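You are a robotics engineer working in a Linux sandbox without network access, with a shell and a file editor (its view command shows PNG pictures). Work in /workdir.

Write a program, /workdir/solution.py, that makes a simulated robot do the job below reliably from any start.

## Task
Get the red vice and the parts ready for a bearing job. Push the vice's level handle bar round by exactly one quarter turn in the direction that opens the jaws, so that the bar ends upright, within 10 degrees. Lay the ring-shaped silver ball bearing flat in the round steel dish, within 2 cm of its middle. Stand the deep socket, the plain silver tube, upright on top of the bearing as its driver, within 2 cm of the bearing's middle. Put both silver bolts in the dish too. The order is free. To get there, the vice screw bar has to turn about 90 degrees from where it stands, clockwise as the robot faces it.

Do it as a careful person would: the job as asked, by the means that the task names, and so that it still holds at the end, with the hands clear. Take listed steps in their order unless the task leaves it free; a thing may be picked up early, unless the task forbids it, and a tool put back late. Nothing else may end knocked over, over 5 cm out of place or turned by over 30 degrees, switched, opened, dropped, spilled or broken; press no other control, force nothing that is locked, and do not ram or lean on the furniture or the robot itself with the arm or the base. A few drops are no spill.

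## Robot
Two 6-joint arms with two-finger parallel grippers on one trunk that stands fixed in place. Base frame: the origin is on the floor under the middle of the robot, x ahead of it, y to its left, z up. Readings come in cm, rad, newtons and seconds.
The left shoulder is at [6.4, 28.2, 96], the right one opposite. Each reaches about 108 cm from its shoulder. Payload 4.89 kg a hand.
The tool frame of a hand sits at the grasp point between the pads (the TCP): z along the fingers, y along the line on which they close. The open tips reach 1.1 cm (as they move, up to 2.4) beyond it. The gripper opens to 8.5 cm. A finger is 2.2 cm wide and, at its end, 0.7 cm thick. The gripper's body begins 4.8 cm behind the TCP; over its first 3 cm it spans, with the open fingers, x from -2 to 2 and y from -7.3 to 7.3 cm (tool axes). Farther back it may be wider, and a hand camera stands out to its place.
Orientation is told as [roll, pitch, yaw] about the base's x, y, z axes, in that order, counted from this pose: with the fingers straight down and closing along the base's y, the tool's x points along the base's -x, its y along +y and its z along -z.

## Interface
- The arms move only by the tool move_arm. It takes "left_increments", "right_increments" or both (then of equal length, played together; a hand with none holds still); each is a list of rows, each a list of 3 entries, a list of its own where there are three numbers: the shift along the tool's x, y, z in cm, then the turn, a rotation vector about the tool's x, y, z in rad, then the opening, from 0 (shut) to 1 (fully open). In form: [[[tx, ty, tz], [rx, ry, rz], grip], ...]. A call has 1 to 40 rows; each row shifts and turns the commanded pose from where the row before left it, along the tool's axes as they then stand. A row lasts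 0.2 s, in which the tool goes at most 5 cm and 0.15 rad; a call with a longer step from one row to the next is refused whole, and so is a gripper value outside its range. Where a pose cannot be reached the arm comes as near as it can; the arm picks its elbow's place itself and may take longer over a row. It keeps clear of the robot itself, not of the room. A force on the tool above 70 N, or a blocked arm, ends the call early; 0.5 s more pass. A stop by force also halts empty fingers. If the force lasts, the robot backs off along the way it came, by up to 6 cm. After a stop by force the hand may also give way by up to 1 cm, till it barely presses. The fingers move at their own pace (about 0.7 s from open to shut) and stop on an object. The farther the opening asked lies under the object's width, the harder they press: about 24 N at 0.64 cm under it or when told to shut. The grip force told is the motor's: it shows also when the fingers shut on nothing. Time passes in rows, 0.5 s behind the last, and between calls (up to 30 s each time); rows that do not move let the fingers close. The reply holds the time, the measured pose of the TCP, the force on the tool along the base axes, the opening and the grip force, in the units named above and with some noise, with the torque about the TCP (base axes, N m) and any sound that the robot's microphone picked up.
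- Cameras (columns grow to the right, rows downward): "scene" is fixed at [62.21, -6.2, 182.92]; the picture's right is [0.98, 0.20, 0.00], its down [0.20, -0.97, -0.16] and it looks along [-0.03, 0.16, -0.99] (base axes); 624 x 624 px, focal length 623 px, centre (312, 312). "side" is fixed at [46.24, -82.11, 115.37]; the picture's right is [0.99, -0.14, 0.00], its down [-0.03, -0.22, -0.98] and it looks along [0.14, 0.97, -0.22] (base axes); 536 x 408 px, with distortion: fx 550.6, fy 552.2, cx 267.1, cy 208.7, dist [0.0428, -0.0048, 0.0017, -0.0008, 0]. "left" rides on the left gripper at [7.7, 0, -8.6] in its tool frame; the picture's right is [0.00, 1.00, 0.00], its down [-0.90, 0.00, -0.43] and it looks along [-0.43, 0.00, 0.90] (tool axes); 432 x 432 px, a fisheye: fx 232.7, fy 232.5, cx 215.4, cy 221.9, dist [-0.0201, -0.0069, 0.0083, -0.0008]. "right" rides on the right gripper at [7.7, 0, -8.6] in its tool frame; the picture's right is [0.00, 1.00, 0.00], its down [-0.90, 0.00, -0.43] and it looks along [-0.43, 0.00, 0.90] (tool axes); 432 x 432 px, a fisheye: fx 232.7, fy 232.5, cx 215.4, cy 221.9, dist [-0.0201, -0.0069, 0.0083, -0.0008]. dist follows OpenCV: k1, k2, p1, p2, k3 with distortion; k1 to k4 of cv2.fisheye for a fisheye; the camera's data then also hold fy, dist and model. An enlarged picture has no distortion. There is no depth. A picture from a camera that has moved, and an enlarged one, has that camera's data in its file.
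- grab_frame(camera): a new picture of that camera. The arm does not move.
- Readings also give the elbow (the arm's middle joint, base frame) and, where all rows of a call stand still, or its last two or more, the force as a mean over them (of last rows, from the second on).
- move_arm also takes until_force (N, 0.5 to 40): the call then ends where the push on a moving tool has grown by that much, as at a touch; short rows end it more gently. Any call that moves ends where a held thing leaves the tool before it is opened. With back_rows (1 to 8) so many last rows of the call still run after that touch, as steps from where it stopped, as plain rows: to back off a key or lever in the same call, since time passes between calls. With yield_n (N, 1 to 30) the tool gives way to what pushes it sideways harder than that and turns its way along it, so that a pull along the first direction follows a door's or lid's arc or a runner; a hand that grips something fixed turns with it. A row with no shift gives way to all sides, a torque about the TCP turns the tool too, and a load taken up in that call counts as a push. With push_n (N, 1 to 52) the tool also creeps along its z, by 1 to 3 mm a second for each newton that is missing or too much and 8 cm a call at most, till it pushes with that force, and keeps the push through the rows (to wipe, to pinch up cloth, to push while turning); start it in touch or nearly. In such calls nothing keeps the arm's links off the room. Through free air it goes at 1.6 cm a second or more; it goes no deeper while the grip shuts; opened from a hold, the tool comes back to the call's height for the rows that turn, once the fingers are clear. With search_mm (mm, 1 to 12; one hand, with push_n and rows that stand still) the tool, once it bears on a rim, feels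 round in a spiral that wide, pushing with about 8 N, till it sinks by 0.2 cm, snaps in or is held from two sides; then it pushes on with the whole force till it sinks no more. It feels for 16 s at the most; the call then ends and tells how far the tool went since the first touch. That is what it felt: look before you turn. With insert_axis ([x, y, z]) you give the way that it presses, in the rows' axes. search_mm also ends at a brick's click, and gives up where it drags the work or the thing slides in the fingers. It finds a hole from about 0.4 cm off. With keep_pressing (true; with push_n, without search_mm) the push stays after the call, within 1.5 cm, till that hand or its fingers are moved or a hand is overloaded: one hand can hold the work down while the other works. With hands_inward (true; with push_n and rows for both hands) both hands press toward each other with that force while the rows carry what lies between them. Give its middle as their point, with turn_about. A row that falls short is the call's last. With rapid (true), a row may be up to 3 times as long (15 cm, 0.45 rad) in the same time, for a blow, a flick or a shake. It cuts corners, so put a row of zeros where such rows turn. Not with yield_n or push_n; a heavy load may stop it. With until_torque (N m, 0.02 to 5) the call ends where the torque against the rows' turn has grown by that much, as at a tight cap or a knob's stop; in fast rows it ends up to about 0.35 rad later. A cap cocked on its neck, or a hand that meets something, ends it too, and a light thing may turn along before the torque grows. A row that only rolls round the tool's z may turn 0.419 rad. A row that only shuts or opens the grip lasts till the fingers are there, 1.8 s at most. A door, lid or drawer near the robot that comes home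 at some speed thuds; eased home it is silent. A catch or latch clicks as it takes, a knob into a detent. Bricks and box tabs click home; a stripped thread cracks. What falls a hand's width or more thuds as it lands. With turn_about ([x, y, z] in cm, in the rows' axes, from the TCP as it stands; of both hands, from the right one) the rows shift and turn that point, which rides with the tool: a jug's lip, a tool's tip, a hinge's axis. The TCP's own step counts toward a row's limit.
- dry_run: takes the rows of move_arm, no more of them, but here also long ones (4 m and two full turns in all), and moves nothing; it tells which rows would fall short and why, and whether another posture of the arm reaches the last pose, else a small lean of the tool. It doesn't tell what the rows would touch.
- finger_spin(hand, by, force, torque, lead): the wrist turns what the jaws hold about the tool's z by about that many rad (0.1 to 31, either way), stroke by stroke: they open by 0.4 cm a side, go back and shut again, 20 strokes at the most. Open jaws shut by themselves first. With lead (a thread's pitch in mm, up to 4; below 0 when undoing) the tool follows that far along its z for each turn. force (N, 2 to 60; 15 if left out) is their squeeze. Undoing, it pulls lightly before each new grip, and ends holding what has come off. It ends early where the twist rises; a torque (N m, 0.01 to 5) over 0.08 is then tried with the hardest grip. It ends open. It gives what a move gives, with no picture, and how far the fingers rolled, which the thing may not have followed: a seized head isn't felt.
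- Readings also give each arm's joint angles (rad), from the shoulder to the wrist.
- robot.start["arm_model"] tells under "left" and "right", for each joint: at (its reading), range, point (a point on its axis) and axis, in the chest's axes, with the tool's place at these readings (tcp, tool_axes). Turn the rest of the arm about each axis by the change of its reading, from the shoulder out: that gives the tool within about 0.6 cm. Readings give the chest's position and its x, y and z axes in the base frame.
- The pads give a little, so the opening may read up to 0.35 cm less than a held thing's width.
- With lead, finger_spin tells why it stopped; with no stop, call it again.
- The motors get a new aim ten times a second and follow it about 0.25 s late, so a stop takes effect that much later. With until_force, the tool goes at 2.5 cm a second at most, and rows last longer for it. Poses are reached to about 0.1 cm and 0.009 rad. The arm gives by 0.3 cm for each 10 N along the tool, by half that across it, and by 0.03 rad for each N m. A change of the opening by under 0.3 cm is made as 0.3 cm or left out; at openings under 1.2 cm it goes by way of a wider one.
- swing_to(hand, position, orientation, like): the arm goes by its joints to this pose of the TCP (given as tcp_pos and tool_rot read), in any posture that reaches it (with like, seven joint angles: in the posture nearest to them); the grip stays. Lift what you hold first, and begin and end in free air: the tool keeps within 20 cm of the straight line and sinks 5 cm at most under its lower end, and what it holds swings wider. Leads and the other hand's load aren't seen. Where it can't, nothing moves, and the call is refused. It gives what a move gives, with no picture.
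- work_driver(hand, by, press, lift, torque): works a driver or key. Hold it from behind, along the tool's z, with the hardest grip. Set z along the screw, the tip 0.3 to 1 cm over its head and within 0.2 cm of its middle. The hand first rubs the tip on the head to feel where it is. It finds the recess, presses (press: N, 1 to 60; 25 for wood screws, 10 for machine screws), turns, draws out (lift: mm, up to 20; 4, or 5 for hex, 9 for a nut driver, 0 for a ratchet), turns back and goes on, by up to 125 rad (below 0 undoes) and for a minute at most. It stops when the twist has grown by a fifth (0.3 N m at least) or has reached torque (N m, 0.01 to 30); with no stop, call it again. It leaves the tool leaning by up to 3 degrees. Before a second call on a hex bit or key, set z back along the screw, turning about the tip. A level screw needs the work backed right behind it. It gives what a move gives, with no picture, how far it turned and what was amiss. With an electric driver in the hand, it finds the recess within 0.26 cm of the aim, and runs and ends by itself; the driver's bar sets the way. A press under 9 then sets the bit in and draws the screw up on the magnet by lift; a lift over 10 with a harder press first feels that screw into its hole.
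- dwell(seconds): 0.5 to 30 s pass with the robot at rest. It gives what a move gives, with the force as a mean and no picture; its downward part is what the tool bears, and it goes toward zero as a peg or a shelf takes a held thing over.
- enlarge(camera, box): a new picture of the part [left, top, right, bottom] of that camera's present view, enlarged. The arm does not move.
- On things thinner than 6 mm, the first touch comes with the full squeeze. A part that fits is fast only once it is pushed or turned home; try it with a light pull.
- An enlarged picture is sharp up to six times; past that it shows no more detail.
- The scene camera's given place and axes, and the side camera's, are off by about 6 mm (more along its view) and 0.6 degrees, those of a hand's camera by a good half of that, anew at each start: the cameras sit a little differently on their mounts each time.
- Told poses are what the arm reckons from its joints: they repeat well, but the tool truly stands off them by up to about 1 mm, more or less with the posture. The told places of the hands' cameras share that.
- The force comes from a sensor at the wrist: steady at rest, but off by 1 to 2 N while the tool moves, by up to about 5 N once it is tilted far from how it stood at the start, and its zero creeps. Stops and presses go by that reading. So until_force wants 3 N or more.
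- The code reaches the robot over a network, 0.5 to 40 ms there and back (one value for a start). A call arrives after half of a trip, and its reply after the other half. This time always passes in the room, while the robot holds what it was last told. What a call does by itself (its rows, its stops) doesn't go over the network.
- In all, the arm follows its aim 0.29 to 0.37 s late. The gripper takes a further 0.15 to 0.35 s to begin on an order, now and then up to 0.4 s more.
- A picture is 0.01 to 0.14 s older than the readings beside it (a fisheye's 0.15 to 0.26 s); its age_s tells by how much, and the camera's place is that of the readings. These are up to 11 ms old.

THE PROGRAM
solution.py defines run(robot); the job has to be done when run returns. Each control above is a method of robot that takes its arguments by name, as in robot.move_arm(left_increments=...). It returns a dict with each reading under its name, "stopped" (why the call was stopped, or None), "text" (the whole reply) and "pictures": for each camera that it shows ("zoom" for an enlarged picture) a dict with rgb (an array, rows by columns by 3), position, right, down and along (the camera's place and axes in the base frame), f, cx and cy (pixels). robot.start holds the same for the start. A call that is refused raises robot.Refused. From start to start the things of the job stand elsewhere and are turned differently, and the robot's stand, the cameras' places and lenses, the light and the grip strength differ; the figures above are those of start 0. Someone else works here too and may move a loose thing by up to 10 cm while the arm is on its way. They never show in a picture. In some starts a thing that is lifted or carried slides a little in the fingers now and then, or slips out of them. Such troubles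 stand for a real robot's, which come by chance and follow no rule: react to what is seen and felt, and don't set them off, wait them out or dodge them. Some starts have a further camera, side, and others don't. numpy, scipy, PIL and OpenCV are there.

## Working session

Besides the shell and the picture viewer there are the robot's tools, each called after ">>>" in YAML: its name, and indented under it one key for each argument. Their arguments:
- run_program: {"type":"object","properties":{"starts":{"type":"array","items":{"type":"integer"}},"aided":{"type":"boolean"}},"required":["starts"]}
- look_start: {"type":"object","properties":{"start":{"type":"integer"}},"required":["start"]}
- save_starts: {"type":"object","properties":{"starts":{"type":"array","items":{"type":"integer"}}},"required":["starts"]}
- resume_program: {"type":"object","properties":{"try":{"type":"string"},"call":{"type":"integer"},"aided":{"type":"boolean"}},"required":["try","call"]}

Start 0 reads:
time_s: 0.0
left_tcp_pos: [57.19, 30.1, 114.14]
left_tool_rot: [0.0, 0.0, 0.0]
left_force: [0.0, 0.0, 0.0]
left_torque: [0.0, 0.0, 0.0]
left_width: 8.51
left_finger_force: 0.0
left_joint angles: [-0.03, 0.037, 0.0, 1.538, 1.574, 1.571, -0.03]
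left_elbow: [7.58, 41.31, 138.5]
right_tcp_pos: [57.27, -29.36, 112.21]
right_tool_rot: [0.0, 0.0, -0.002]
right_force: [0.0, 0.0, 0.0]
right_torque: [0.0, 0.0, 0.0]
right_width: 8.51
right_finger_force: 0.1
right_joint angles: [-0.014, 0.045, 0.0, 1.576, 1.623, 1.571, -0.014]
right_elbow: [7.88, -41.3, 138.51]
chest position: [0.01, 0.01, 96.0]
chest axes: [[1.0, -0.0004, 0.0], [0.0004, 1.0, 0.0], [0.0, 0.0, 1.0]]
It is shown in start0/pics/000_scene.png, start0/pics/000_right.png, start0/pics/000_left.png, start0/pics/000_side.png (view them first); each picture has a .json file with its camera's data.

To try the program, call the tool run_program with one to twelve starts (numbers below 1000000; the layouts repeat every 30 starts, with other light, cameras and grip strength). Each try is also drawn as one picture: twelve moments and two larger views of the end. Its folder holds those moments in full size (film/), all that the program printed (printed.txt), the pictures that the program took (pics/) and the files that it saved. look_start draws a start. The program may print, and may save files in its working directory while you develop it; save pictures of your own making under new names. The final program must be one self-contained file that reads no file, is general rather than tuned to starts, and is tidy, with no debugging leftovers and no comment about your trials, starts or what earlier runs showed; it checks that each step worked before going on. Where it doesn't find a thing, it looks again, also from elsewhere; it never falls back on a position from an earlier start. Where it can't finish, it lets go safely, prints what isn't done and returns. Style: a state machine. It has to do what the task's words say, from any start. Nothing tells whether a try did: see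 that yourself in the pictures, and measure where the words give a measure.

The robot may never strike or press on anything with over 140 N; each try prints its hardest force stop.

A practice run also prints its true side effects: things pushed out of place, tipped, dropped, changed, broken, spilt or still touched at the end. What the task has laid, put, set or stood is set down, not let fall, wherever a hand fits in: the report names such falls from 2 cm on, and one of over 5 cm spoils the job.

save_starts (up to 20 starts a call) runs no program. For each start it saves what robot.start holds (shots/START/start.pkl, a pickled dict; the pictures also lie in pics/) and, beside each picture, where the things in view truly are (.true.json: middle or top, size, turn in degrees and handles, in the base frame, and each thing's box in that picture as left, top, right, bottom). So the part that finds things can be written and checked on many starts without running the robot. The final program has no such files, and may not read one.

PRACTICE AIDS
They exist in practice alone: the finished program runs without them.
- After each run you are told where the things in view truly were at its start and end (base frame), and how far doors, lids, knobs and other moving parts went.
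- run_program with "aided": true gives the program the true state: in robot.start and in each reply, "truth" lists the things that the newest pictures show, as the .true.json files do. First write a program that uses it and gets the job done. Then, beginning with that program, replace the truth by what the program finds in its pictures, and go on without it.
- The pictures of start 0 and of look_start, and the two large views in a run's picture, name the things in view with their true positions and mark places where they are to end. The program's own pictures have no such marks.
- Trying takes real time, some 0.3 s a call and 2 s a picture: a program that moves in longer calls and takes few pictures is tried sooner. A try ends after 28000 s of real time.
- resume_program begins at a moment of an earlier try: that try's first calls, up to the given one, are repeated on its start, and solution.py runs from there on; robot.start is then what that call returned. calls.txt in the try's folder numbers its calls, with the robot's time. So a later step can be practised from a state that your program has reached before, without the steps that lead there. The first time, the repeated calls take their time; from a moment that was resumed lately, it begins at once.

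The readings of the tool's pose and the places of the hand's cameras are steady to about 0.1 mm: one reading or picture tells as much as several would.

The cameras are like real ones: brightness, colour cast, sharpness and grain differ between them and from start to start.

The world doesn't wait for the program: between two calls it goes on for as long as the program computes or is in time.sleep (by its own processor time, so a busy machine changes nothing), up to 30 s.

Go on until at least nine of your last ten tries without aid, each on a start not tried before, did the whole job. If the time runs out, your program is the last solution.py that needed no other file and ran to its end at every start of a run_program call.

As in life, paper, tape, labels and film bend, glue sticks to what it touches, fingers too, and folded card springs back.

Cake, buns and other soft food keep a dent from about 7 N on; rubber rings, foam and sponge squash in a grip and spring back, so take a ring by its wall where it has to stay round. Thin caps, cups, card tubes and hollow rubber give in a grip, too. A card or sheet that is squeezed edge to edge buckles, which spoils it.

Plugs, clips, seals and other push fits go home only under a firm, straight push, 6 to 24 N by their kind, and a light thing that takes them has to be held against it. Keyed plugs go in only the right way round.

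```bash
cd /workdir; ls -laR . | head -60; for f in start0/pics/*.json; do echo $f; cat $f; echo; done; nproc; free -g; python3 -c "import numpy, scipy, cv2, PIL; print(numpy.__version__, scipy.__version__, cv2.__version__, PIL.__version__)"; python3 --version; pip list 2>/dev/null
```

```text
.:
total 16
drwxr-xr-x  4 agent agent 4096 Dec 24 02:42 .
drwxr-xr-x 22 root  root  4096 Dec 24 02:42 ..
drwxr-xr-x  2 agent agent 4096 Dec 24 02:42 pics
drwxr-xr-x  3 agent agent 4096 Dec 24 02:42 start0

./pics:
total 8
drwxr-xr-x 2 agent agent 4096 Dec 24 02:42 .
drwxr-xr-x 4 agent agent 4096 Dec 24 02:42 ..

./start0:
total 12
drwxr-xr-x 3 agent agent 4096 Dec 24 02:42 .
drwxr-xr-x 4 agent agent 4096 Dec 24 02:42 ..
drwxr-xr-x 2 agent agent 4096 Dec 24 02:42 pics

./start0/pics:
total 1476
drwxr-xr-x 2 agent agent   4096 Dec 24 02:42 .
drwxr-xr-x 3 agent agent   4096 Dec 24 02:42 ..
-rw-r--r-- 1 agent agent    272 Jan  1  1970 000_left.json
-rw-r--r-- 1 agent agent 248304 Jan  1  1970 000_left.png
-rw-r--r-- 1 agent agent    272 Jan  1  1970 000_right.json
-rw-r--r-- 1 agent agent 288155 Jan  1  1970 000_right.png
-rw-r--r-- 1 agent agent    193 Jan  1  1970 000_scene.json
-rw-r--r-- 1 agent agent 636934 Jan  1  1970 000_scene.png
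-rw-r--r-- 1 agent agent    275 Jan  1  1970 000_side.json
-rw-r--r-- 1 agent agent 304518 Jan  1  1970 000_side.png
start0/pics/000_left.json
{"position": [49.62, 30.1, 122.83], "right": [-0.0004, 1.0, -0.0009], "down": [0.9023, 0.0008, 0.4312], "along": [0.4312, -0.0007, -0.9023], "f": 232.7, "cx": 215.4, "cy": 221.9, "fy": 232.5, "dist": [-0.0201, -0.0069, 0.0083, -0.0008], "model": "fisheye", "age_s": 0.235}
start0/pics/000_right.json
{"position": [49.54, -29.48, 121.0], "right": [0.0003, 1.0, -0.0013], "down": [0.9024, 0.0003, 0.4309], "along": [0.4309, -0.0013, -0.9024], "f": 232.7, "cx": 215.4, "cy": 221.9, "fy": 232.5, "dist": [-0.0201, -0.0069, 0.0083, -0.0008], "model": "fisheye", "age_s": 0.186}
start0/pics/000_scene.json
{"position": [62.21, -6.2, 182.92], "right": [0.9788, 0.2046, 0.0], "down": [0.202, -0.9664, -0.1586], "along": [-0.0325, 0.1553, -0.9873], "f": 623.0, "cx": 312.0, "cy": 312.0, "age_s": 0.085}
start0/pics/000_side.json
{"position": [46.24, -82.11, 115.37], "right": [0.9896, -0.144, 0.0], "down": [-0.0317, -0.2178, -0.9755], "along": [0.1404, 0.9653, -0.2201], "f": 550.6, "cx": 267.1, "cy": 208.7, "fy": 552.2, "dist": [0.0428, -0.0048, 0.0017, -0.0008, 0], "model": "radial", "age_s": 0.101}
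2
               total        used        free      shared  buff/cache   available
Mem:               3           0           3           0           0           3
Swap:              0           0           0
2.3.5 1.16.1 4.12.0 12.3.0
Python 3.13.15
```

View /workdir/start0/pics/000_scene.png

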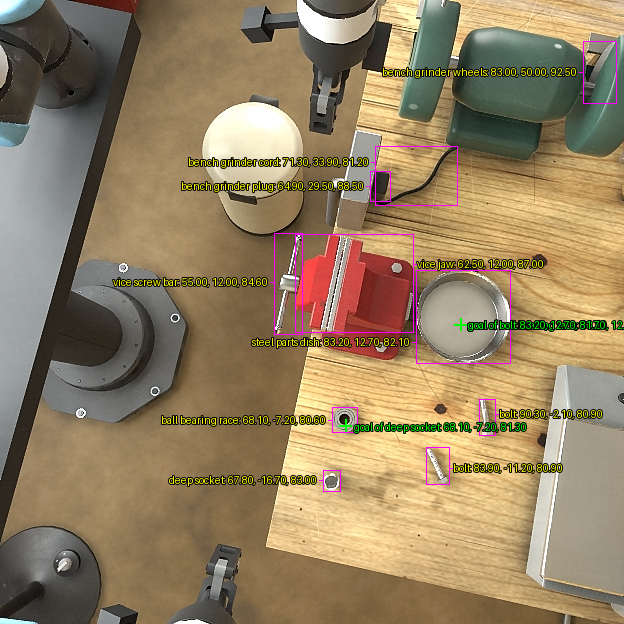

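View /workdir/start0/pics/000_right.png

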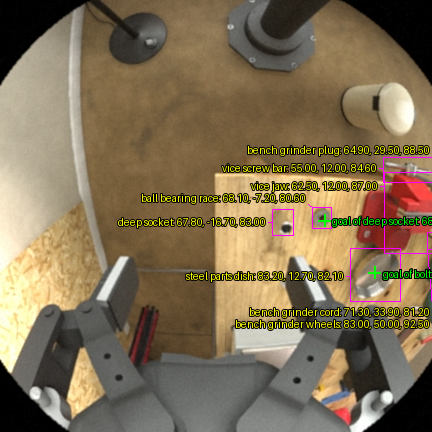

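View /workdir/start0/pics/000_left.png

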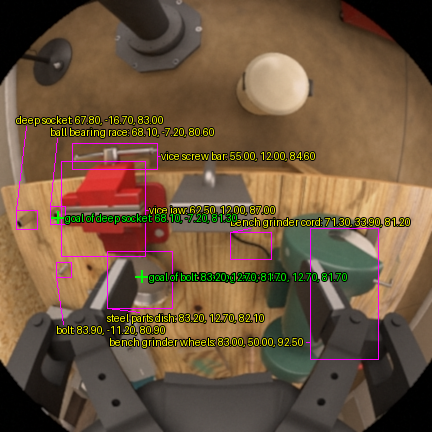

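View /workdir/start0/pics/000_side.png

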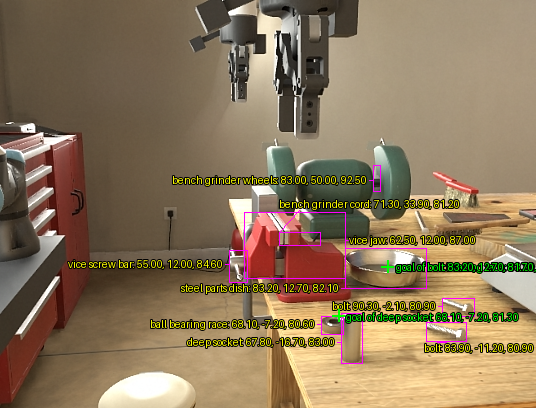

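>>> save_starts:
  starts: [0,1,2,3,4,5,6,7,8,9,10,11,12,13,14,15,16,17,18,19]

```text
shots/0: start.pkl, pics/000_scene.true.json, pics/000_right.true.json, pics/000_left.true.json, pics/000_side.true.json
shots/1: start.pkl, pics/000_scene.true.json, pics/000_right.true.json, pics/000_left.true.json, pics/000_side.true.json
shots/2: start.pkl, pics/000_scene.true.json, pics/000_right.true.json, pics/000_left.true.json, pics/000_side.true.json
shots/3: start.pkl, pics/000_scene.true.json, pics/000_right.true.json, pics/000_left.true.json, pics/000_side.true.json
shots/4: start.pkl, pics/000_scene.true.json, pics/000_right.true.json, pics/000_left.true.json, pics/000_side.true.json
shots/5: start.pkl, pics/000_scene.true.json, pics/000_right.true.json, pics/000_left.true.json, pics/000_side.true.json
shots/6: start.pkl, pics/000_scene.true.json, pics/000_right.true.json, pics/000_left.true.json, pics/000_side.true.json
shots/7: start.pkl, pics/000_scene.true.json, pics/000_right.true.json, pics/000_left.true.json, pics/000_side.true.json
shots/8: start.pkl, pics/000_scene.true.json, pics/000_right.true.json, pics/000_left.true.json, pics/000_side.true.json
shots/9: start.pkl, pics/000_scene.true.json, pics/000_right.true.json, pics/000_left.true.json, pics/000_side.true.json
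shots/10: start.pkl, pics/000_scene.true.json, pics/000_right.true.json, pics/000_left.true.json, pics/000_side.true.json
shots/11: start.pkl, pics/000_scene.true.json, pics/000_right.true.json, pics/000_left.true.json, pics/000_side.true.json
shots/12: start.pkl, pics/000_scene.true.json, pics/000_right.true.json, pics/000_left.true.json, pics/000_side.true.json
shots/13: start.pkl, pics/000_scene.true.json, pics/000_right.true.json, pics/000_left.true.json, pics/000_side.true.json
shots/14: start.pkl, pics/000_scene.true.json, pics/000_right.true.json, pics/000_left.true.json, pics/000_side.true.json
shots/15: start.pkl, pics/000_scene.true.json, pics/000_right.true.json, pics/000_left.true.json, pics/000_side.true.json
shots/16: start.pkl, pics/000_scene.true.json, pics/000_right.true.json, pics/000_left.true.json, pics/000_side.true.json
shots/17: start.pkl, pics/000_scene.true.json, pics/000_right.true.json, pics/000_left.true.json, pics/000_side.true.json
shots/18: start.pkl, pics/000_scene.true.json, pics/000_right.true.json, pics/000_left.true.json, pics/000_side.true.json
shots/19: start.pkl, pics/000_scene.true.json, pics/000_right.true.json, pics/000_left.true.json, pics/000_side.true.json
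```

```bash
cd /workdir; ls -R shots/0; cat shots/0/pics/000_scene.true.json; echo; python3 -c "
import pickle
s=pickle.load(open('shots/0/start.pkl','rb'))
for k,v in s.items():
    if k=='pictures':
        for c,p in v.items(): print(c,{a:(b.shape if a=='rgb' else b) for a,b in p.items()})
    else: print(k,repr(v))
"
```

```text
shots/0:
pics
start.pkl

shots/0/pics:
000_left.json
000_left.png
000_left.true.json
000_right.json
000_right.png
000_right.true.json
000_scene.json
000_scene.png
000_scene.true.json
000_side.json
000_side.png
000_side.true.json
{"time_s": 0.0, "things": [{"name": "vice screw bar", "centre": [55.0, 12.0, 84.6], "handles": [[54.8, 12.0, 84.6]], "moves": "turns", "axis": [1.0, 0.0, 0.0], "pivot": [56.6, 12.0, 84.6], "now": 0.0, "shut_open": [0.0, 200.0], "box": [274, 233, 302, 334]}, {"name": "ball bearing race", "centre": [68.1, -7.2, 80.6], "size": [4.0, 3.9, 1.2], "yaw": 40.0, "tilt": 0, "foot_top_z": [80.0, 81.2], "box": [332, 407, 357, 432]}, {"name": "steel parts dish", "centre": [83.2, 12.7, 82.1], "size": [15.0, 14.6, 4.2], "yaw": 3.0, "tilt": 0, "foot_top_z": [80.0, 84.2], "box": [416, 270, 510, 363]}, {"name": "deep socket", "centre": [67.8, -16.7, 83.0], "size": [2.5, 2.5, 6.0], "yaw": -99.0, "tilt": 0, "foot_top_z": [80.0, 86.0], "box": [323, 470, 340, 491]}, {"name": "bolt", "centre": [83.9, -11.2, 80.9], "size": [5.8, 2.0, 1.7], "yaw": 125.0, "tilt": 0, "foot_top_z": [80.0, 81.7], "box": [426, 447, 449, 484]}, {"name": "bolt", "centre": [90.3, -2.1, 80.9], "size": [5.8, 2.0, 1.7], "yaw": 108.0, "tilt": 0, "foot_top_z": [80.0, 81.7], "box": [479, 399, 495, 435]}, {"name": "bench grinder plug", "centre": [64.9, 29.5, 88.5], "size": [3.6, 4.0, 4.3], "yaw": 90.0, "tilt": 90, "foot_top_z": [86.5, 90.5], "box": [370, 171, 390, 201]},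 {"name": "vice jaw", "centre": [62.5, 12.0, 87.0], "moves": "slides", "axis": [-1.0, 0.0, 0.0], "now": 0.0, "shut_open": [0.0, 8.0], "box": [295, 234, 413, 332]}, {"name": "bench grinder cord", "centre": [71.3, 33.9, 81.2], "corners": [[66.4, 29.3, 81.3], [77.5, 41.5, 82.0], [77.5, 41.5, 82.0], [65.9, 29.6, 84.1]], "top_z": 85.5, "box": [375, 146, 457, 205]}, {"name": "bench grinder wheels", "centre": [83.0, 50.0, 92.5], "moves": "turns", "axis": [-1.0, 0.0, 0.0], "pivot": [83.0, 50.0, 92.5], "now": 0.0, "shut_open": [0.0, 180.0], "box": [583, 41, 616, 103]}]}
stopped None
text 'time_s: 0.0\nleft_tcp_pos: [57.19, 30.1, 114.14]\nleft_tool_rot: [0.0, 0.0, 0.0]\nleft_force: [0.0, 0.0, 0.0]\nleft_torque: [0.0, 0.0, 0.0]\nleft_width: 8.51\nleft_finger_force: 0.0\nleft_joint angles: [-0.03, 0.037, 0.0, 1.538, 1.574, 1.571, -0.03]\nleft_elbow: [7.58, 41.31, 138.5]\nright_tcp_pos: [57.27, -29.36, 112.21]\nright_tool_rot: [0.0, 0.0, -0.002]\nright_force: [0.0, 0.0, 0.0]\nright_torque: [0.0, 0.0, 0.0]\nright_width: 8.51\nright_finger_force: 0.1\nright_joint angles: [-0.014, 0.045, 0.0, 1.576, 1.623, 1.571, -0.014]\nright_elbow: [7.88, -41.3, 138.51]\nchest position: [0.01, 0.01, 96.0]\nchest axes: [[1.0, -0.0004, 0.0], [0.0004, 1.0, 0.0], [0.0, 0.0, 1.0]]'
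time_s 0.0
left_tcp_pos [57.19, 30.1, 114.14]
left_tool_rot [0.0, 0.0, 0.0]
left_force [0.0, 0.0, 0.0]
left_torque [0.0, 0.0, 0.0]
left_width 8.51
left_finger_force 0.0
left_joint angles [-0.03, 0.037, 0.0, 1.538, 1.574, 1.571, -0.03]
left_elbow [7.58, 41.31, 138.5]
right_tcp_pos [57.27, -29.36, 112.21]
right_tool_rot [0.0, 0.0, -0.002]
right_force [0.0, 0.0, 0.0]
right_torque [0.0, 0.0, 0.0]
right_width 8.51
right_finger_force 0.1
right_joint angles [-0.014, 0.045, 0.0, 1.576, 1.623, 1.571, -0.014]
right_elbow [7.88, -41.3, 138.51]
chest position [0.01, 0.01, 96.0]
chest axes [[1.0, -0.0004, 0.0], [0.0004, 1.0, 0.0], [0.0, 0.0, 1.0]]
scene {'position': array([ 62.21,  -6.2 , 182.92]), 'right': array([0.9788, 0.2046, 0.    ]), 'down': array([ 0.202 , -0.9664, -0.1586]), 'along': array([-0.0325,  0.1553, -0.9873]), 'f': 623.0, 'cx': 312.0, 'cy': 312.0, 'age_s': 0.085, 'rgb': (624, 624, 3)}
right {'position': array([ 49.54, -29.48, 121.  ]), 'right': array([ 3.0e-04,  1.0e+00, -1.3e-03]), 'down': array([9.024e-01, 3.000e-04, 4.309e-01]), 'along': array([ 0.4309, -0.0013, -0.9024]), 'f': 232.7, 'cx': 215.4, 'cy': 221.9, 'fy': 232.5, 'dist': array([-0.0201, -0.0069,  0.0083, -0.0008]), 'model': 'fisheye', 'age_s': 0.186, 'rgb': (432, 432, 3)}
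left {'position': array([ 49.62,  30.1 , 122.83]), 'right': array([-4.e-04,  1.e+00, -9.e-04]), 'down': array([9.023e-01, 8.000e-04, 4.312e-01]), 'along': array([ 4.312e-01, -7.000e-04, -9.023e-01]), 'f': 232.7, 'cx': 215.4, 'cy': 221.9, 'fy': 232.5, 'dist': array([-0.0201, -0.0069,  0.0083, -0.0008]), 'model': 'fisheye', 'age_s': 0.235, 'rgb': (432, 432, 3)}
side {'position': array([ 46.24, -82.11, 115.37]), 'right': array([ 0.9896, -0.144 ,  0.    ]), 'down': array([-0.0317, -0.2178, -0.9755]), 'along': array([ 0.1404,  0.9653, -0.2201]), 'f': 550.6, 'cx': 267.1, 'cy': 208.7, 'fy': 552.2, 'dist': array([ 0.0428, -0.0048,  0.0017, -0.0008,  0.    ]), 'model': 'radial', 'age_s': 0.101, 'rgb': (408, 536, 3)}
arm_model {'left': {'at': [-0.03002, 0.03718, 0.0, 1.53694, 1.57464, 1.57062, -0.03037], 'range': [[-2.96706, 2.96706], [-1.65806, 1.95477], [0.0, 0.0], [0.03491, 2.86234], [-1.15192, 4.76475], [-2.96706, 2.96706], [-3.05433, 3.05433]], 'point': [[6.0, 42.0, 0.0], [6.41, 28.21, 0.0], [6.41, 28.21, 0.0], [7.6, 41.35, 42.47], [46.78, 42.52, 42.34], [47.16, 29.83, 42.34], [57.16, 30.13, 32.34]], 'axis': [[0.0, 0.0, -1.0], [-0.03, 0.9995, 0.0], [0.0, 0.0, 0.0], [-0.03, 0.9995, 0.0], [0.03, -0.9995, 0.0], [0.9995, 0.03, 0.0005], [-0.0005, 0.0002, 1.0]], 'slides': [False, False, False, False, False, False, False], 'tcp': [57.17, 30.13, 18.14], 'tool_axes': [[-1.0, 0.0003, -0.0005], [0.0003, 1.0, -0.0002], [0.0005, -0.0002, -1.0]]}, 'right': {'at': [-0.01431, 0.04573, 0.0, 1.5769, 1.62281, 1.57115, -0.01326], 'range': [[-2.96706, 2.96706], [-1.65806, 1.95477], [0.0, 0.0], [0.03491, 2.86234], [-1.15192, 4.76475], [-2.96706, 2.96706], [-3.05433, 3.05433]], 'point': [[6.0, -42.0, 0.0], [6.2, -28.2, 0.0], [6.2, -28.2, 0.0], [7.95, -41.33, 42.46], [47.1, -41.89, 40.43], [47.28, -29.19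, 40.43], [57.28, -29.33, 30.43]], 'axis': [[0.0, 0.0, 1.0], [0.0142, 0.9999, 0.0], [0.0, 0.0, 0.0], [0.0142, 0.9999, 0.0], [-0.0142, -0.9999, 0.0], [-0.9999, 0.0142, -0.0002], [0.0002, -0.0003, -1.0]], 'slides': [False, False, False, False, False, False, False], 'tcp': [57.28, -29.34, 16.22], 'tool_axes': [[-1.0, 0.001, -0.0002], [0.001, 1.0, -0.0003], [0.0002, -0.0003, -1.0]]}}
```

```bash
cd /workdir; mkdir -p dev; cat > dev/summ.py <<'E'
import json,pickle,sys,os
for s in sorted(int(x) for x in os.listdir('shots')):
    st=pickle.load(open(f'shots/{s}/start.pkl','rb'))
    th={}
    L=[]
    for c in st['pictures']:
        for t in json.load(open(f'shots/{s}/pics/000_{c}.true.json'))['things']:
            key=(t['name'],tuple(t['centre']))
            if key not in th: th[key]=t; 
    print('==',s,list(st['pictures']),st['left_tcp_pos'],st['right_tcp_pos'],st['chest position'],st['pictures']['scene']['position'],st['pictures']['scene']['f'],st['pictures']['scene']['rgb'].shape)
    for k,t in sorted(th.items()):
        print('   ',t['name'],t['centre'],{a:b for a,b in t.items() if a not in('name','centre','box','corners','moves')})
E
python3 dev/summ.py | grep -v grinder
python3 -c "
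from PIL import Image
for k in range(0,20,4):
    im=Image.new('RGB',(1248,1248))
    for i in range(4):
        im.paste(Image.open(f'shots/{k+i}/pics/000_scene.png').resize((624,624)),((i%2)*624,(i//2)*624))
    im.save(f'dev/m{k}.png')
"
```

```text
== 0 ['scene', 'right', 'left', 'side'] [57.19, 30.1, 114.14] [57.27, -29.36, 112.21] [0.01, 0.01, 96.0] [ 62.21  -6.2  182.92] 623.0 (624, 624, 3)
    ball bearing race [68.1, -7.2, 80.6] {'size': [4.0, 3.9, 1.2], 'yaw': 40.0, 'tilt': 0, 'foot_top_z': [80.0, 81.2]}
    bolt [83.9, -11.2, 80.9] {'size': [5.8, 2.0, 1.7], 'yaw': 125.0, 'tilt': 0, 'foot_top_z': [80.0, 81.7]}
    bolt [90.3, -2.1, 80.9] {'size': [5.8, 2.0, 1.7], 'yaw': 108.0, 'tilt': 0, 'foot_top_z': [80.0, 81.7]}
    deep socket [67.8, -16.7, 83.0] {'size': [2.5, 2.5, 6.0], 'yaw': -99.0, 'tilt': 0, 'foot_top_z': [80.0, 86.0]}
    steel parts dish [83.2, 12.7, 82.1] {'size': [15.0, 14.6, 4.2], 'yaw': 3.0, 'tilt': 0, 'foot_top_z': [80.0, 84.2]}
    vice jaw [62.5, 12.0, 87.0] {'axis': [-1.0, 0.0, 0.0], 'now': 0.0, 'shut_open': [0.0, 8.0]}
    vice screw bar [55.0, 12.0, 84.6] {'handles': [[54.8, 12.0, 84.6]], 'axis': [1.0, 0.0, 0.0], 'pivot': [56.6, 12.0, 84.6], 'now': 0.0, 'shut_open': [0.0, 200.0]}
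== 1 ['scene', 'right', 'left', 'side'] [60.67, 29.28, 107.84] [58.12, -25.17, 104.09] [0.01, 0.02, 95.99] [101.9   -2.86 185.76] 610.5 (624, 624, 3)
    ball bearing race [93.2, -8.5, 80.6] {'size': [4.0, 3.9, 1.2], 'yaw': -93.0, 'tilt': 0, 'foot_top_z': [80.0, 81.2]}
    bolt [68.0, -30.1, 80.9] {'size': [5.8, 2.0, 1.7], 'yaw': -40.0, 'tilt': 0, 'foot_top_z': [80.0, 81.7]}
    bolt [87.2, -15.3, 80.9] {'size': [5.8, 2.0, 1.7], 'yaw': -3.0, 'tilt': 0, 'foot_top_z': [80.0, 81.7]}
    deep socket [73.4, -15.6, 83.0] {'size': [2.5, 2.5, 6.0], 'yaw': 83.0, 'tilt': 0, 'foot_top_z': [80.0, 86.0]}
    steel parts dish [94.7, 16.1, 82.1] {'size': [15.0, 14.6, 4.2], 'yaw': -59.0, 'tilt': 0, 'foot_top_z': [80.0, 84.2]}
    vice jaw [62.5, 7.0, 87.0] {'axis': [-1.0, 0.0, 0.0], 'now': 0.0, 'shut_open': [0.0, 8.0]}
    vice screw bar [55.0, 7.0, 84.6] {'handles': [[54.8, 7.0, 84.6]], 'axis': [1.0, 0.0, 0.0], 'pivot': [56.6, 7.0, 84.6], 'now': 0.0, 'shut_open': [0.0, 200.0]}
== 2 ['scene', 'right', 'left', 'side'] [55.52, 32.95, 113.91] [57.73, -27.89, 103.66] [-0.01, 0.0, 96.01] [ 65.29  -7.41 193.61] 611.9 (624, 624, 3)
    ball bearing race [83.1, 4.5, 80.6] {'size': [4.0, 3.9, 1.2], 'yaw': 122.0, 'tilt': 0, 'foot_top_z': [80.0, 81.2]}
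    bolt [85.7, -20.1, 80.9] {'size': [5.8, 2.0, 1.7], 'yaw': -172.0, 'tilt': 0, 'foot_top_z': [80.0, 81.7]}
    bolt [91.4, -26.0, 80.9] {'size': [5.8, 2.0, 1.7], 'yaw': 47.0, 'tilt': 0, 'foot_top_z': [80.0, 81.7]}
    deep socket [63.1, -8.2, 83.0] {'size': [2.5, 2.5, 6.0], 'yaw': -48.0, 'tilt': 0, 'foot_top_z': [80.0, 86.0]}
    steel parts dish [90.8, 24.6, 82.1] {'size': [15.0, 14.6, 4.2], 'yaw': -41.0, 'tilt': 0, 'foot_top_z': [80.0, 84.2]}
    vice jaw [62.5, 12.0, 87.0] {'axis': [-1.0, 0.0, 0.0], 'now': 0.0, 'shut_open': [0.0, 8.0]}
    vice screw bar [55.0, 12.0, 84.6] {'handles': [[54.8, 12.0, 84.6]], 'axis': [1.0, 0.0, 0.0], 'pivot': [56.6, 12.0, 84.6], 'now': 0.0, 'shut_open': [0.0, 200.0]}
== 3 ['scene', 'right', 'left', 'side'] [53.54, 16.63, 104.91] [55.64, -25.32, 111.03] [0.0, -0.02, 96.0] [ 97.66  -2.59 186.25] 639.3 (624, 624, 3)
    ball bearing race [73.1, -31.2, 80.6] {'size': [4.0, 3.9, 1.2], 'yaw': -21.0, 'tilt': 0, 'foot_top_z': [80.0, 81.2]}
    bolt [72.6, -11.3, 80.9] {'size': [5.8, 2.0, 1.7], 'yaw': 65.0, 'tilt': 0, 'foot_top_z': [80.0, 81.7]}
    bolt [82.9, -9.5, 80.9] {'size': [5.8, 2.0, 1.7], 'yaw': 36.0, 'tilt': 0, 'foot_top_z': [80.0, 81.7]}
    deep socket [82.7, -26.6, 83.0] {'size': [2.5, 2.5, 6.0], 'yaw': -86.0, 'tilt': 0, 'foot_top_z': [80.0, 86.0]}
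    steel parts dish [89.5, 21.0, 82.1] {'size': [15.0, 14.6, 4.2], 'yaw': 107.0, 'tilt': 0, 'foot_top_z': [80.0, 84.2]}
    vice jaw [62.5, 7.0, 87.0] {'axis': [-1.0, 0.0, 0.0], 'now': 0.0, 'shut_open': [0.0, 8.0]}
    vice screw bar [55.0, 7.0, 84.6] {'handles': [[54.8, 7.0, 84.6]], 'axis': [1.0, 0.0, 0.0], 'pivot': [56.6, 7.0, 84.6], 'now': 0.0, 'shut_open': [0.0, 200.0]}
== 4 ['scene', 'right', 'left', 'side'] [53.66, 16.09, 114.46] [52.04, -30.03, 107.32] [-0.0, 0.01, 96.0] [ 96.85  17.57 211.56] 852.4 (624, 624, 3)
    ball bearing race [85.5, -28.9, 80.6] {'size': [4.0, 3.9, 1.2], 'yaw': -19.0, 'tilt': 0, 'foot_top_z': [80.0, 81.2]}
    bolt [67.4, -5.0, 80.9] {'size': [5.8, 2.0, 1.7], 'yaw': -45.0, 'tilt': 0, 'foot_top_z': [80.0, 81.7]}
    bolt [94.7, -16.5, 80.9] {'size': [5.8, 2.0, 1.7], 'yaw': -39.0, 'tilt': 0, 'foot_top_z': [80.0, 81.7]}
    deep socket [84.4, -15.2, 83.0] {'size': [2.5, 2.5, 6.0], 'yaw': 89.0, 'tilt': 0, 'foot_top_z': [80.0, 86.0]}
    steel parts dish [86.1, 5.1, 82.1] {'size': [15.0, 14.6, 4.2], 'yaw': 101.0, 'tilt': 0, 'foot_top_z': [80.0, 84.2]}
    vice jaw [62.5, 7.0, 87.0] {'axis': [-1.0, 0.0, 0.0], 'now': 0.0, 'shut_open': [0.0, 8.0]}
    vice screw bar [55.0, 7.0, 84.6] {'handles': [[54.8, 7.0, 84.6]], 'axis': [1.0, 0.0, 0.0], 'pivot': [56.6, 7.0, 84.6], 'now': 0.0, 'shut_open': [0.0, 200.0]}
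== 5 ['scene', 'right', 'left', 'side'] [52.29, 20.31, 108.75] [65.19, -39.7, 106.5] [-0.01, -0.01, 96.01] [ 55.59 -22.13 183.82] 556.2 (624, 624, 3)
    ball bearing race [89.6, -21.2, 80.6] {'size': [4.0, 3.9, 1.2], 'yaw': 147.0, 'tilt': 0, 'foot_top_z': [80.0, 81.2]}
    bolt [78.3, -21.9, 80.9] {'size': [5.8, 2.0, 1.7], 'yaw': 33.0, 'tilt': 0, 'foot_top_z': [80.0, 81.7]}
    bolt [88.5, -8.5, 80.9] {'size': [5.8, 2.0, 1.7], 'yaw': 115.0, 'tilt': 0, 'foot_top_z': [80.0, 81.7]}
    deep socket [71.9, -16.7, 83.0] {'size': [2.5, 2.5, 6.0], 'yaw': 71.0, 'tilt': 0, 'foot_top_z': [80.0, 86.0]}
    steel parts dish [74.2, -4.6, 82.1] {'size': [15.0, 14.6, 4.2], 'yaw': 99.0, 'tilt': 0, 'foot_top_z': [80.0, 84.2]}
    vice jaw [62.5, 12.0, 87.0] {'axis': [-1.0, 0.0, 0.0], 'now': 0.0, 'shut_open': [0.0, 8.0]}
    vice screw bar [55.0, 12.0, 84.6] {'handles': [[54.8, 12.0, 84.6]], 'axis': [1.0, 0.0, 0.0], 'pivot': [56.6, 12.0, 84.6], 'now': 0.0, 'shut_open': [0.0, 200.0]}
== 6 ['scene', 'right', 'left', 'side'] [61.5, 26.63, 108.53] [53.17, -17.68, 104.0] [-0.0, -0.0, 96.01] [106.65  -2.64 219.74] 857.2 (624, 624, 3)
    ball bearing race [68.9, 1.2, 80.6] {'size': [4.0, 3.9, 1.2], 'yaw': -27.0, 'tilt': 0, 'foot_top_z': [80.0, 81.2]}
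    bolt [83.7, -19.7, 80.9] {'size': [5.8, 2.0, 1.7], 'yaw': -45.0, 'tilt': 0, 'foot_top_z': [80.0, 81.7]}
    bolt [89.0, -27.0, 80.9] {'size': [5.8, 2.0, 1.7], 'yaw': -128.0, 'tilt': 0, 'foot_top_z': [80.0, 81.7]}
    deep socket [70.7, -26.6, 83.0] {'size': [2.5, 2.5, 6.0], 'yaw': -149.0, 'tilt': 0, 'foot_top_z': [80.0, 86.0]}
    steel parts dish [86.3, 31.4, 82.1] {'size': [15.0, 14.6, 4.2], 'yaw': 173.0, 'tilt': 0, 'foot_top_z': [80.0, 84.2]}
    vice jaw [62.5, 12.0, 87.0] {'axis': [-1.0, 0.0, 0.0], 'now': 0.0, 'shut_open': [0.0, 8.0]}
    vice screw bar [55.0, 12.0, 84.6] {'handles': [[54.8, 12.0, 84.6]], 'axis': [1.0, 0.0, 0.0], 'pivot': [56.6, 12.0, 84.6], 'now': 0.0, 'shut_open': [0.0, 200.0]}
== 7 ['scene', 'right', 'left', 'side'] [62.84, 27.17, 111.56] [52.53, -33.51, 113.06] [-0.0, 0.01, 96.0] [ 41.93  -4.79 181.31] 541.6 (624, 624, 3)
    ball bearing race [64.2, -22.5, 80.6] {'size': [4.0, 3.9, 1.2], 'yaw': -81.0, 'tilt': 0, 'foot_top_z': [80.0, 81.2]}
    bolt [71.0, -7.2, 80.9] {'size': [5.8, 2.0, 1.7], 'yaw': 115.0, 'tilt': 0, 'foot_top_z': [80.0, 81.7]}
    bolt [82.0, -17.9, 80.9] {'size': [5.8, 2.0, 1.7], 'yaw': -81.0, 'tilt': 0, 'foot_top_z': [80.0, 81.7]}
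    deep socket [71.7, -15.8, 83.0] {'size': [2.5, 2.5, 6.0], 'yaw': -73.0, 'tilt': 0, 'foot_top_z': [80.0, 86.0]}
    steel parts dish [83.7, 5.0, 82.1] {'size': [15.0, 14.6, 4.2], 'yaw': -75.0, 'tilt': 0, 'foot_top_z': [80.0, 84.2]}
    vice jaw [62.5, 12.0, 87.0] {'axis': [-1.0, 0.0, 0.0], 'now': 0.0, 'shut_open': [0.0, 8.0]}
    vice screw bar [55.0, 12.0, 84.6] {'handles': [[54.8, 12.0, 84.6]], 'axis': [1.0, 0.0, 0.0], 'pivot': [56.6, 12.0, 84.6], 'now': 0.0, 'shut_open': [0.0, 200.0]}
== 8 ['scene', 'right', 'left', 'side'] [56.11, 19.7, 107.16] [52.51, -19.5, 109.52] [0.0, -0.01, 95.99] [ 91.05  -9.83 183.01] 724.3 (624, 624, 3)
    ball bearing race [77.0, -16.0, 80.6] {'size': [4.0, 3.9, 1.2], 'yaw': -124.0, 'tilt': 0, 'foot_top_z': [80.0, 81.2]}
    bolt [67.8, -6.6, 80.9] {'size': [5.8, 2.0, 1.7], 'yaw': -46.0, 'tilt': 0, 'foot_top_z': [80.0, 81.7]}
    bolt [75.8, -25.2, 80.9] {'size': [5.8, 2.0, 1.7], 'yaw': -64.0, 'tilt': 0, 'foot_top_z': [80.0, 81.7]}
    deep socket [71.3, 0.5, 83.0] {'size': [2.5, 2.5, 6.0], 'yaw': -156.0, 'tilt': 0, 'foot_top_z': [80.0, 86.0]}
    steel parts dish [86.1, 13.6, 82.1] {'size': [15.0, 14.6, 4.2], 'yaw': -26.0, 'tilt': 0, 'foot_top_z': [80.0, 84.2]}
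    vice jaw [62.5, 12.0, 87.0] {'axis': [-1.0, 0.0, 0.0], 'now': 0.0, 'shut_open': [0.0, 8.0]}
    vice screw bar [55.0, 12.0, 84.6] {'handles': [[54.8, 12.0, 84.6]], 'axis': [1.0, 0.0, 0.0], 'pivot': [56.6, 12.0, 84.6], 'now': 0.0, 'shut_open': [0.0, 200.0]}
== 9 ['scene', 'right', 'left', 'side'] [59.19, 21.71, 111.9] [51.59, -21.88, 108.97] [0.0, 0.0, 96.01] [ 73.35  -6.56 184.64] 552.6 (624, 624, 3)
    ball bearing race [89.4, -28.6, 80.6] {'size': [4.0, 3.9, 1.2], 'yaw': -44.0, 'tilt': 0, 'foot_top_z': [80.0, 81.2]}
    bolt [78.4, -11.8, 80.9] {'size': [5.8, 2.0, 1.7], 'yaw': 179.0, 'tilt': 0, 'foot_top_z': [80.0, 81.7]}
    bolt [92.2, -10.2, 80.9] {'size': [5.8, 2.0, 1.7], 'yaw': -157.0, 'tilt': 0, 'foot_top_z': [80.0, 81.7]}
    deep socket [84.1, -11.9, 83.0] {'size': [2.5, 2.5, 6.0], 'yaw': 97.0, 'tilt': 0, 'foot_top_z': [80.0, 86.0]}
    steel parts dish [84.7, 6.4, 82.1] {'size': [15.0, 14.6, 4.2], 'yaw': -59.0, 'tilt': 0, 'foot_top_z': [80.0, 84.2]}
    vice jaw [62.5, 7.0, 87.0] {'axis': [-1.0, 0.0, 0.0], 'now': 0.0, 'shut_open': [0.0, 8.0]}
    vice screw bar [55.0, 7.0, 84.6] {'handles': [[54.8, 7.0, 84.6]], 'axis': [1.0, 0.0, 0.0], 'pivot': [56.6, 7.0, 84.6], 'now': 0.0, 'shut_open': [0.0, 200.0]}
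== 10 ['scene', 'right', 'left', 'side'] [52.77, 18.88, 109.24] [59.67, -29.92, 105.98] [0.01, 0.0, 96.0] [ 42.94  -5.53 187.96] 660.4 (624, 624, 3)
    ball bearing race [90.8, -3.8, 80.6] {'size': [4.0, 3.9, 1.2], 'yaw': -23.0, 'tilt': 0, 'foot_top_z': [80.0, 81.2]}
    bolt [70.5, -13.0, 80.9] {'size': [5.8, 2.0, 1.7], 'yaw': 68.0, 'tilt': 0, 'foot_top_z': [80.0, 81.7]}
    bolt [87.3, -19.6, 80.9] {'size': [5.8, 2.0, 1.7], 'yaw': -9.0, 'tilt': 0, 'foot_top_z': [80.0, 81.7]}
    deep socket [76.9, -3.1, 83.0] {'size': [2.5, 2.5, 6.0], 'yaw': -118.0, 'tilt': 0, 'foot_top_z': [80.0, 86.0]}
    steel parts dish [86.9, 15.6, 82.1] {'size': [15.0, 14.6, 4.2], 'yaw': 161.0, 'tilt': 0, 'foot_top_z': [80.0, 84.2]}
    vice jaw [62.5, 12.0, 87.0] {'axis': [-1.0, 0.0, 0.0], 'now': 0.0, 'shut_open': [0.0, 8.0]}
    vice screw bar [55.0, 12.0, 84.6] {'handles': [[54.8, 12.0, 84.6]], 'axis': [1.0, 0.0, 0.0], 'pivot': [56.6, 12.0, 84.6], 'now': 0.0, 'shut_open': [0.0, 200.0]}
== 11 ['scene', 'right', 'left', 'side'] [63.36, 25.58, 104.46] [67.9, -34.2, 105.33] [0.0, 0.01, 96.0] [ 72.26  -1.02 190.21] 533.4 (624, 624, 3)
    ball bearing race [92.5, -6.8, 80.6] {'size': [4.0, 3.9, 1.2], 'yaw': 53.0, 'tilt': 0, 'foot_top_z': [80.0, 81.2]}
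    bolt [62.1, -22.8, 80.7] {'size': [5.8, 2.0, 1.7], 'yaw': -6.0, 'tilt': 13, 'foot_top_z': [79.4, 81.9]}
    bolt [90.3, 0.9, 80.9] {'size': [5.8, 2.0, 1.7], 'yaw': 47.0, 'tilt': 0, 'foot_top_z': [80.0, 81.7]}
    deep socket [89.9, -22.7, 83.0] {'size': [2.5, 2.5, 6.0], 'yaw': -130.0, 'tilt': 0, 'foot_top_z': [80.0, 86.0]}
    steel parts dish [85.2, 15.8, 82.1] {'size': [15.0, 14.6, 4.2], 'yaw': -127.0, 'tilt': 0, 'foot_top_z': [80.0, 84.2]}
    vice jaw [62.5, 12.0, 87.0] {'axis': [-1.0, 0.0, 0.0], 'now': 0.0, 'shut_open': [0.0, 8.0]}
    vice screw bar [55.0, 12.0, 84.6] {'handles': [[54.8, 12.0, 84.6]], 'axis': [1.0, 0.0, 0.0], 'pivot': [56.6, 12.0, 84.6], 'now': 0.0, 'shut_open': [0.0, 200.0]}
== 12 ['scene', 'right', 'left', 'side'] [48.24, 28.55, 113.27] [57.91, -24.08, 106.75] [-0.0, -0.01, 96.0] [ 65.69  10.86 191.51] 526.5 (624, 624, 3)
    ball bearing race [82.7, -0.5, 80.6] {'size': [4.0, 3.9, 1.2], 'yaw': 178.0, 'tilt': 0, 'foot_top_z': [80.0, 81.2]}
    bolt [71.0, 3.9, 80.9] {'size': [5.8, 2.0, 1.7], 'yaw': 179.0, 'tilt': 0, 'foot_top_z': [80.0, 81.7]}
    bolt [74.1, -10.0, 80.9] {'size': [5.8, 2.0, 1.7], 'yaw': 145.0, 'tilt': 0, 'foot_top_z': [80.0, 81.7]}
    deep socket [71.7, -22.6, 83.0] {'size': [2.5, 2.5, 6.0], 'yaw': -142.0, 'tilt': 0, 'foot_top_z': [80.0, 86.0]}
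    steel parts dish [87.9, 26.2, 82.1] {'size': [15.0, 14.6, 4.2], 'yaw': 113.0, 'tilt': 0, 'foot_top_z': [80.0, 84.2]}
    vice jaw [62.5, 17.0, 87.0] {'axis': [-1.0, 0.0, 0.0], 'now': 0.0, 'shut_open': [0.0, 8.0]}
    vice screw bar [55.0, 17.0, 84.6] {'handles': [[54.8, 17.0, 84.6]], 'axis': [1.0, 0.0, 0.0], 'pivot': [56.6, 17.0, 84.6], 'now': 0.0, 'shut_open': [0.0, 200.0]}
== 13 ['scene', 'right', 'left', 'side'] [51.05, 23.23, 105.15] [53.02, -18.24, 110.03] [0.01, -0.0, 96.01] [ 92.45  14.31 188.7 ] 491.0 (624, 624, 3)
    ball bearing race [80.6, 7.2, 80.6] {'size': [4.0, 3.9, 1.2], 'yaw': -88.0, 'tilt': 0, 'foot_top_z': [80.0, 81.2]}
    bolt [75.0, -27.0, 80.9] {'size': [5.8, 2.0, 1.7], 'yaw': -68.0, 'tilt': 0, 'foot_top_z': [80.0, 81.7]}
    bolt [91.9, -22.4, 80.9] {'size': [5.8, 2.0, 1.7], 'yaw': 92.0, 'tilt': 0, 'foot_top_z': [80.0, 81.7]}
    deep socket [78.0, -14.6, 83.0] {'size': [2.5, 2.5, 6.0], 'yaw': 72.0, 'tilt': 0, 'foot_top_z': [80.0, 86.0]}
    steel parts dish [93.7, 24.6, 82.1] {'size': [15.0, 14.6, 4.2], 'yaw': -6.0, 'tilt': 0, 'foot_top_z': [80.0, 84.2]}
    vice jaw [62.5, 12.0, 87.0] {'axis': [-1.0, 0.0, 0.0], 'now': 0.0, 'shut_open': [0.0, 8.0]}
    vice screw bar [55.0, 12.0, 84.6] {'handles': [[54.8, 12.0, 84.6]], 'axis': [1.0, 0.0, 0.0], 'pivot': [56.6, 12.0, 84.6], 'now': 0.0, 'shut_open': [0.0, 200.0]}
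== 14 ['scene', 'right', 'left', 'side'] [60.33, 19.39, 111.72] [68.76, -34.48, 105.61] [-0.02, -0.0, 96.01] [ 33.84   6.02 185.87] 641.3 (624, 624, 3)
    ball bearing race [63.8, -13.4, 80.6] {'size': [4.0, 3.9, 1.2], 'yaw': 58.0, 'tilt': 0, 'foot_top_z': [80.0, 81.2]}
    bolt [71.4, -10.3, 80.9] {'size': [5.8, 2.0, 1.7], 'yaw': -100.0, 'tilt': 0, 'foot_top_z': [80.0, 81.7]}
    bolt [75.9, -2.4, 80.9] {'size': [5.8, 2.0, 1.7], 'yaw': 76.0, 'tilt': 0, 'foot_top_z': [80.0, 81.7]}
    deep socket [79.8, -8.9, 83.0] {'size': [2.5, 2.5, 6.0], 'yaw': -86.0, 'tilt': 0, 'foot_top_z': [80.0, 86.0]}
    steel parts dish [86.2, 14.1, 82.1] {'size': [15.0, 14.6, 4.2], 'yaw': -22.0, 'tilt': 0, 'foot_top_z': [80.0, 84.2]}
    vice jaw [62.5, 7.0, 87.0] {'axis': [-1.0, 0.0, 0.0], 'now': 0.0, 'shut_open': [0.0, 8.0]}
    vice screw bar [55.0, 7.0, 84.6] {'handles': [[54.8, 7.0, 84.6]], 'axis': [1.0, 0.0, 0.0], 'pivot': [56.6, 7.0, 84.6], 'now': 0.0, 'shut_open': [0.0, 200.0]}
== 15 ['scene', 'right', 'left', 'side'] [61.96, 33.64, 112.99] [53.21, -17.64, 110.22] [-0.02, -0.01, 95.98] [ 73.33  -1.12 189.2 ] 545.3 (624, 624, 3)
    ball bearing race [78.2, -14.5, 80.6] {'size': [4.0, 3.9, 1.2], 'yaw': -104.0, 'tilt': 0, 'foot_top_z': [80.0, 81.2]}
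    bolt [86.2, -7.9, 80.9] {'size': [5.8, 2.0, 1.7], 'yaw': -151.0, 'tilt': 0, 'foot_top_z': [80.0, 81.7]}
    bolt [95.0, -5.9, 80.9] {'size': [5.8, 2.0, 1.7], 'yaw': -42.0, 'tilt': 0, 'foot_top_z': [80.0, 81.7]}
    deep socket [68.4, -5.3, 83.0] {'size': [2.5, 2.5, 6.0], 'yaw': 121.0, 'tilt': 0, 'foot_top_z': [80.0, 86.0]}
    steel parts dish [100.0, 18.7, 82.1] {'size': [15.0, 14.6, 4.2], 'yaw': -92.0, 'tilt': 0, 'foot_top_z': [80.0, 84.2]}
    vice jaw [62.5, 7.0, 87.0] {'axis': [-1.0, 0.0, 0.0], 'now': 0.0, 'shut_open': [0.0, 8.0]}
    vice screw bar [55.0, 7.0, 84.6] {'handles': [[54.8, 7.0, 84.6]], 'axis': [1.0, 0.0, 0.0], 'pivot': [56.6, 7.0, 84.6], 'now': 0.0, 'shut_open': [0.0, 200.0]}
== 16 ['scene', 'right', 'left', 'side'] [56.86, 33.85, 110.12] [54.19, -14.34, 107.7] [-0.0, -0.0, 96.0] [ 92.66  12.63 189.58] 563.9 (624, 624, 3)
    ball bearing race [77.7, -12.6, 80.6] {'size': [4.0, 3.9, 1.2], 'yaw': 159.0, 'tilt': 0, 'foot_top_z': [80.0, 81.2]}
    bolt [86.8, -19.4, 80.9] {'size': [5.8, 2.0, 1.7], 'yaw': 147.0, 'tilt': 0, 'foot_top_z': [80.0, 81.7]}
    bolt [88.8, 8.1, 80.9] {'size': [5.8, 2.0, 1.7], 'yaw': 170.0, 'tilt': 0, 'foot_top_z': [80.0, 81.7]}
    deep socket [83.0, -0.9, 83.0] {'size': [2.5, 2.5, 6.0], 'yaw': -26.0, 'tilt': 0, 'foot_top_z': [80.0, 86.0]}
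    steel parts dish [95.8, 25.2, 82.1] {'size': [15.0, 14.6, 4.2], 'yaw': -114.0, 'tilt': 0, 'foot_top_z': [80.0, 84.2]}
    vice jaw [62.5, 12.0, 87.0] {'axis': [-1.0, 0.0, 0.0], 'now': 0.0, 'shut_open': [0.0, 8.0]}
    vice screw bar [55.0, 12.0, 84.6] {'handles': [[54.8, 12.0, 84.6]], 'axis': [1.0, 0.0, 0.0], 'pivot': [56.6, 12.0, 84.6], 'now': 0.0, 'shut_open': [0.0, 200.0]}
== 17 ['scene', 'right', 'left', 'side'] [52.82, 18.51, 108.07] [53.6, -16.39, 109.55] [0.01, 0.01, 96.0] [ 66.86 -28.49 188.16] 628.1 (624, 624, 3)
    ball bearing race [68.3, -20.6, 80.6] {'size': [4.0, 3.9, 1.2], 'yaw': -21.0, 'tilt': 0, 'foot_top_z': [80.0, 81.2]}
    bolt [82.2, 4.4, 80.9] {'size': [5.8, 2.0, 1.7], 'yaw': 12.0, 'tilt': 0, 'foot_top_z': [80.0, 81.7]}
    bolt [83.2, -24.7, 80.9] {'size': [5.8, 2.0, 1.7], 'yaw': 78.0, 'tilt': 0, 'foot_top_z': [80.0, 81.7]}
    deep socket [77.3, -5.5, 83.0] {'size': [2.5, 2.5, 6.0], 'yaw': 117.0, 'tilt': 0, 'foot_top_z': [80.0, 86.0]}
    steel parts dish [89.5, 29.4, 82.1] {'size': [15.0, 14.6, 4.2], 'yaw': 26.0, 'tilt': 0, 'foot_top_z': [80.0, 84.2]}
    vice jaw [62.5, 12.0, 87.0] {'axis': [-1.0, 0.0, 0.0], 'now': 0.0, 'shut_open': [0.0, 8.0]}
    vice screw bar [55.0, 12.0, 84.6] {'handles': [[54.8, 12.0, 84.6]], 'axis': [1.0, 0.0, 0.0], 'pivot': [56.6, 12.0, 84.6], 'now': 0.0, 'shut_open': [0.0, 200.0]}
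== 18 ['scene', 'right', 'left', 'side'] [64.42, 28.73, 110.56] [52.38, -19.8, 110.98] [0.0, -0.0, 96.01] [ 70.98 -13.31 190.33] 455.3 (624, 624, 3)
    ball bearing race [90.1, -3.0, 80.6] {'size': [4.0, 3.9, 1.2], 'yaw': -60.0, 'tilt': 0, 'foot_top_z': [80.0, 81.2]}
    bolt [65.1, -8.5, 80.9] {'size': [5.8, 2.0, 1.7], 'yaw': -170.0, 'tilt': 0, 'foot_top_z': [80.0, 81.7]}
    bolt [92.9, -22.1, 80.9] {'size': [5.8, 2.0, 1.7], 'yaw': -5.0, 'tilt': 0, 'foot_top_z': [80.0, 81.7]}
    deep socket [71.0, -24.9, 83.0] {'size': [2.5, 2.5, 6.0], 'yaw': -150.0, 'tilt': 0, 'foot_top_z': [80.0, 86.0]}
    steel parts dish [88.1, 25.1, 82.1] {'size': [15.0, 14.6, 4.2], 'yaw': 120.0, 'tilt': 0, 'foot_top_z': [80.0, 84.2]}
    vice jaw [62.5, 12.0, 87.0] {'axis': [-1.0, 0.0, 0.0], 'now': 0.0, 'shut_open': [0.0, 8.0]}
    vice screw bar [55.0, 12.0, 84.6] {'handles': [[54.8, 12.0, 84.6]], 'axis': [1.0, 0.0, 0.0], 'pivot': [56.6, 12.0, 84.6], 'now': 0.0, 'shut_open': [0.0, 200.0]}
== 19 ['scene', 'right', 'left', 'side'] [62.16, 30.19, 112.41] [56.52, -21.64, 114.31] [-0.0, 0.0, 95.99] [ 89.43   8.03 182.39] 614.1 (624, 624, 3)
    ball bearing race [64.1, 4.5, 80.6] {'size': [4.0, 3.9, 1.2], 'yaw': 178.0, 'tilt': 0, 'foot_top_z': [80.0, 81.2]}
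    bolt [79.1, -17.4, 80.9] {'size': [5.8, 2.0, 1.7], 'yaw': 164.0, 'tilt': 0, 'foot_top_z': [80.0, 81.7]}
    bolt [86.4, -3.2, 80.9] {'size': [5.8, 2.0, 1.7], 'yaw': -17.0, 'tilt': 0, 'foot_top_z': [80.0, 81.7]}
    deep socket [84.5, 4.1, 83.0] {'size': [2.5, 2.5, 6.0], 'yaw': -80.0, 'tilt': 0, 'foot_top_z': [80.0, 86.0]}
    steel parts dish [87.7, 18.7, 82.1] {'size': [15.0, 14.6, 4.2], 'yaw': -11.0, 'tilt': 0, 'foot_top_z': [80.0, 84.2]}
    vice jaw [62.5, 17.0, 87.0] {'axis': [-1.0, 0.0, 0.0], 'now': 0.0, 'shut_open': [0.0, 8.0]}
    vice screw bar [55.0, 17.0, 84.6] {'handles': [[54.8, 17.0, 84.6]], 'axis': [1.0, 0.0, 0.0], 'pivot': [56.6, 17.0, 84.6], 'now': 0.0, 'shut_open': [0.0, 200.0]}
```

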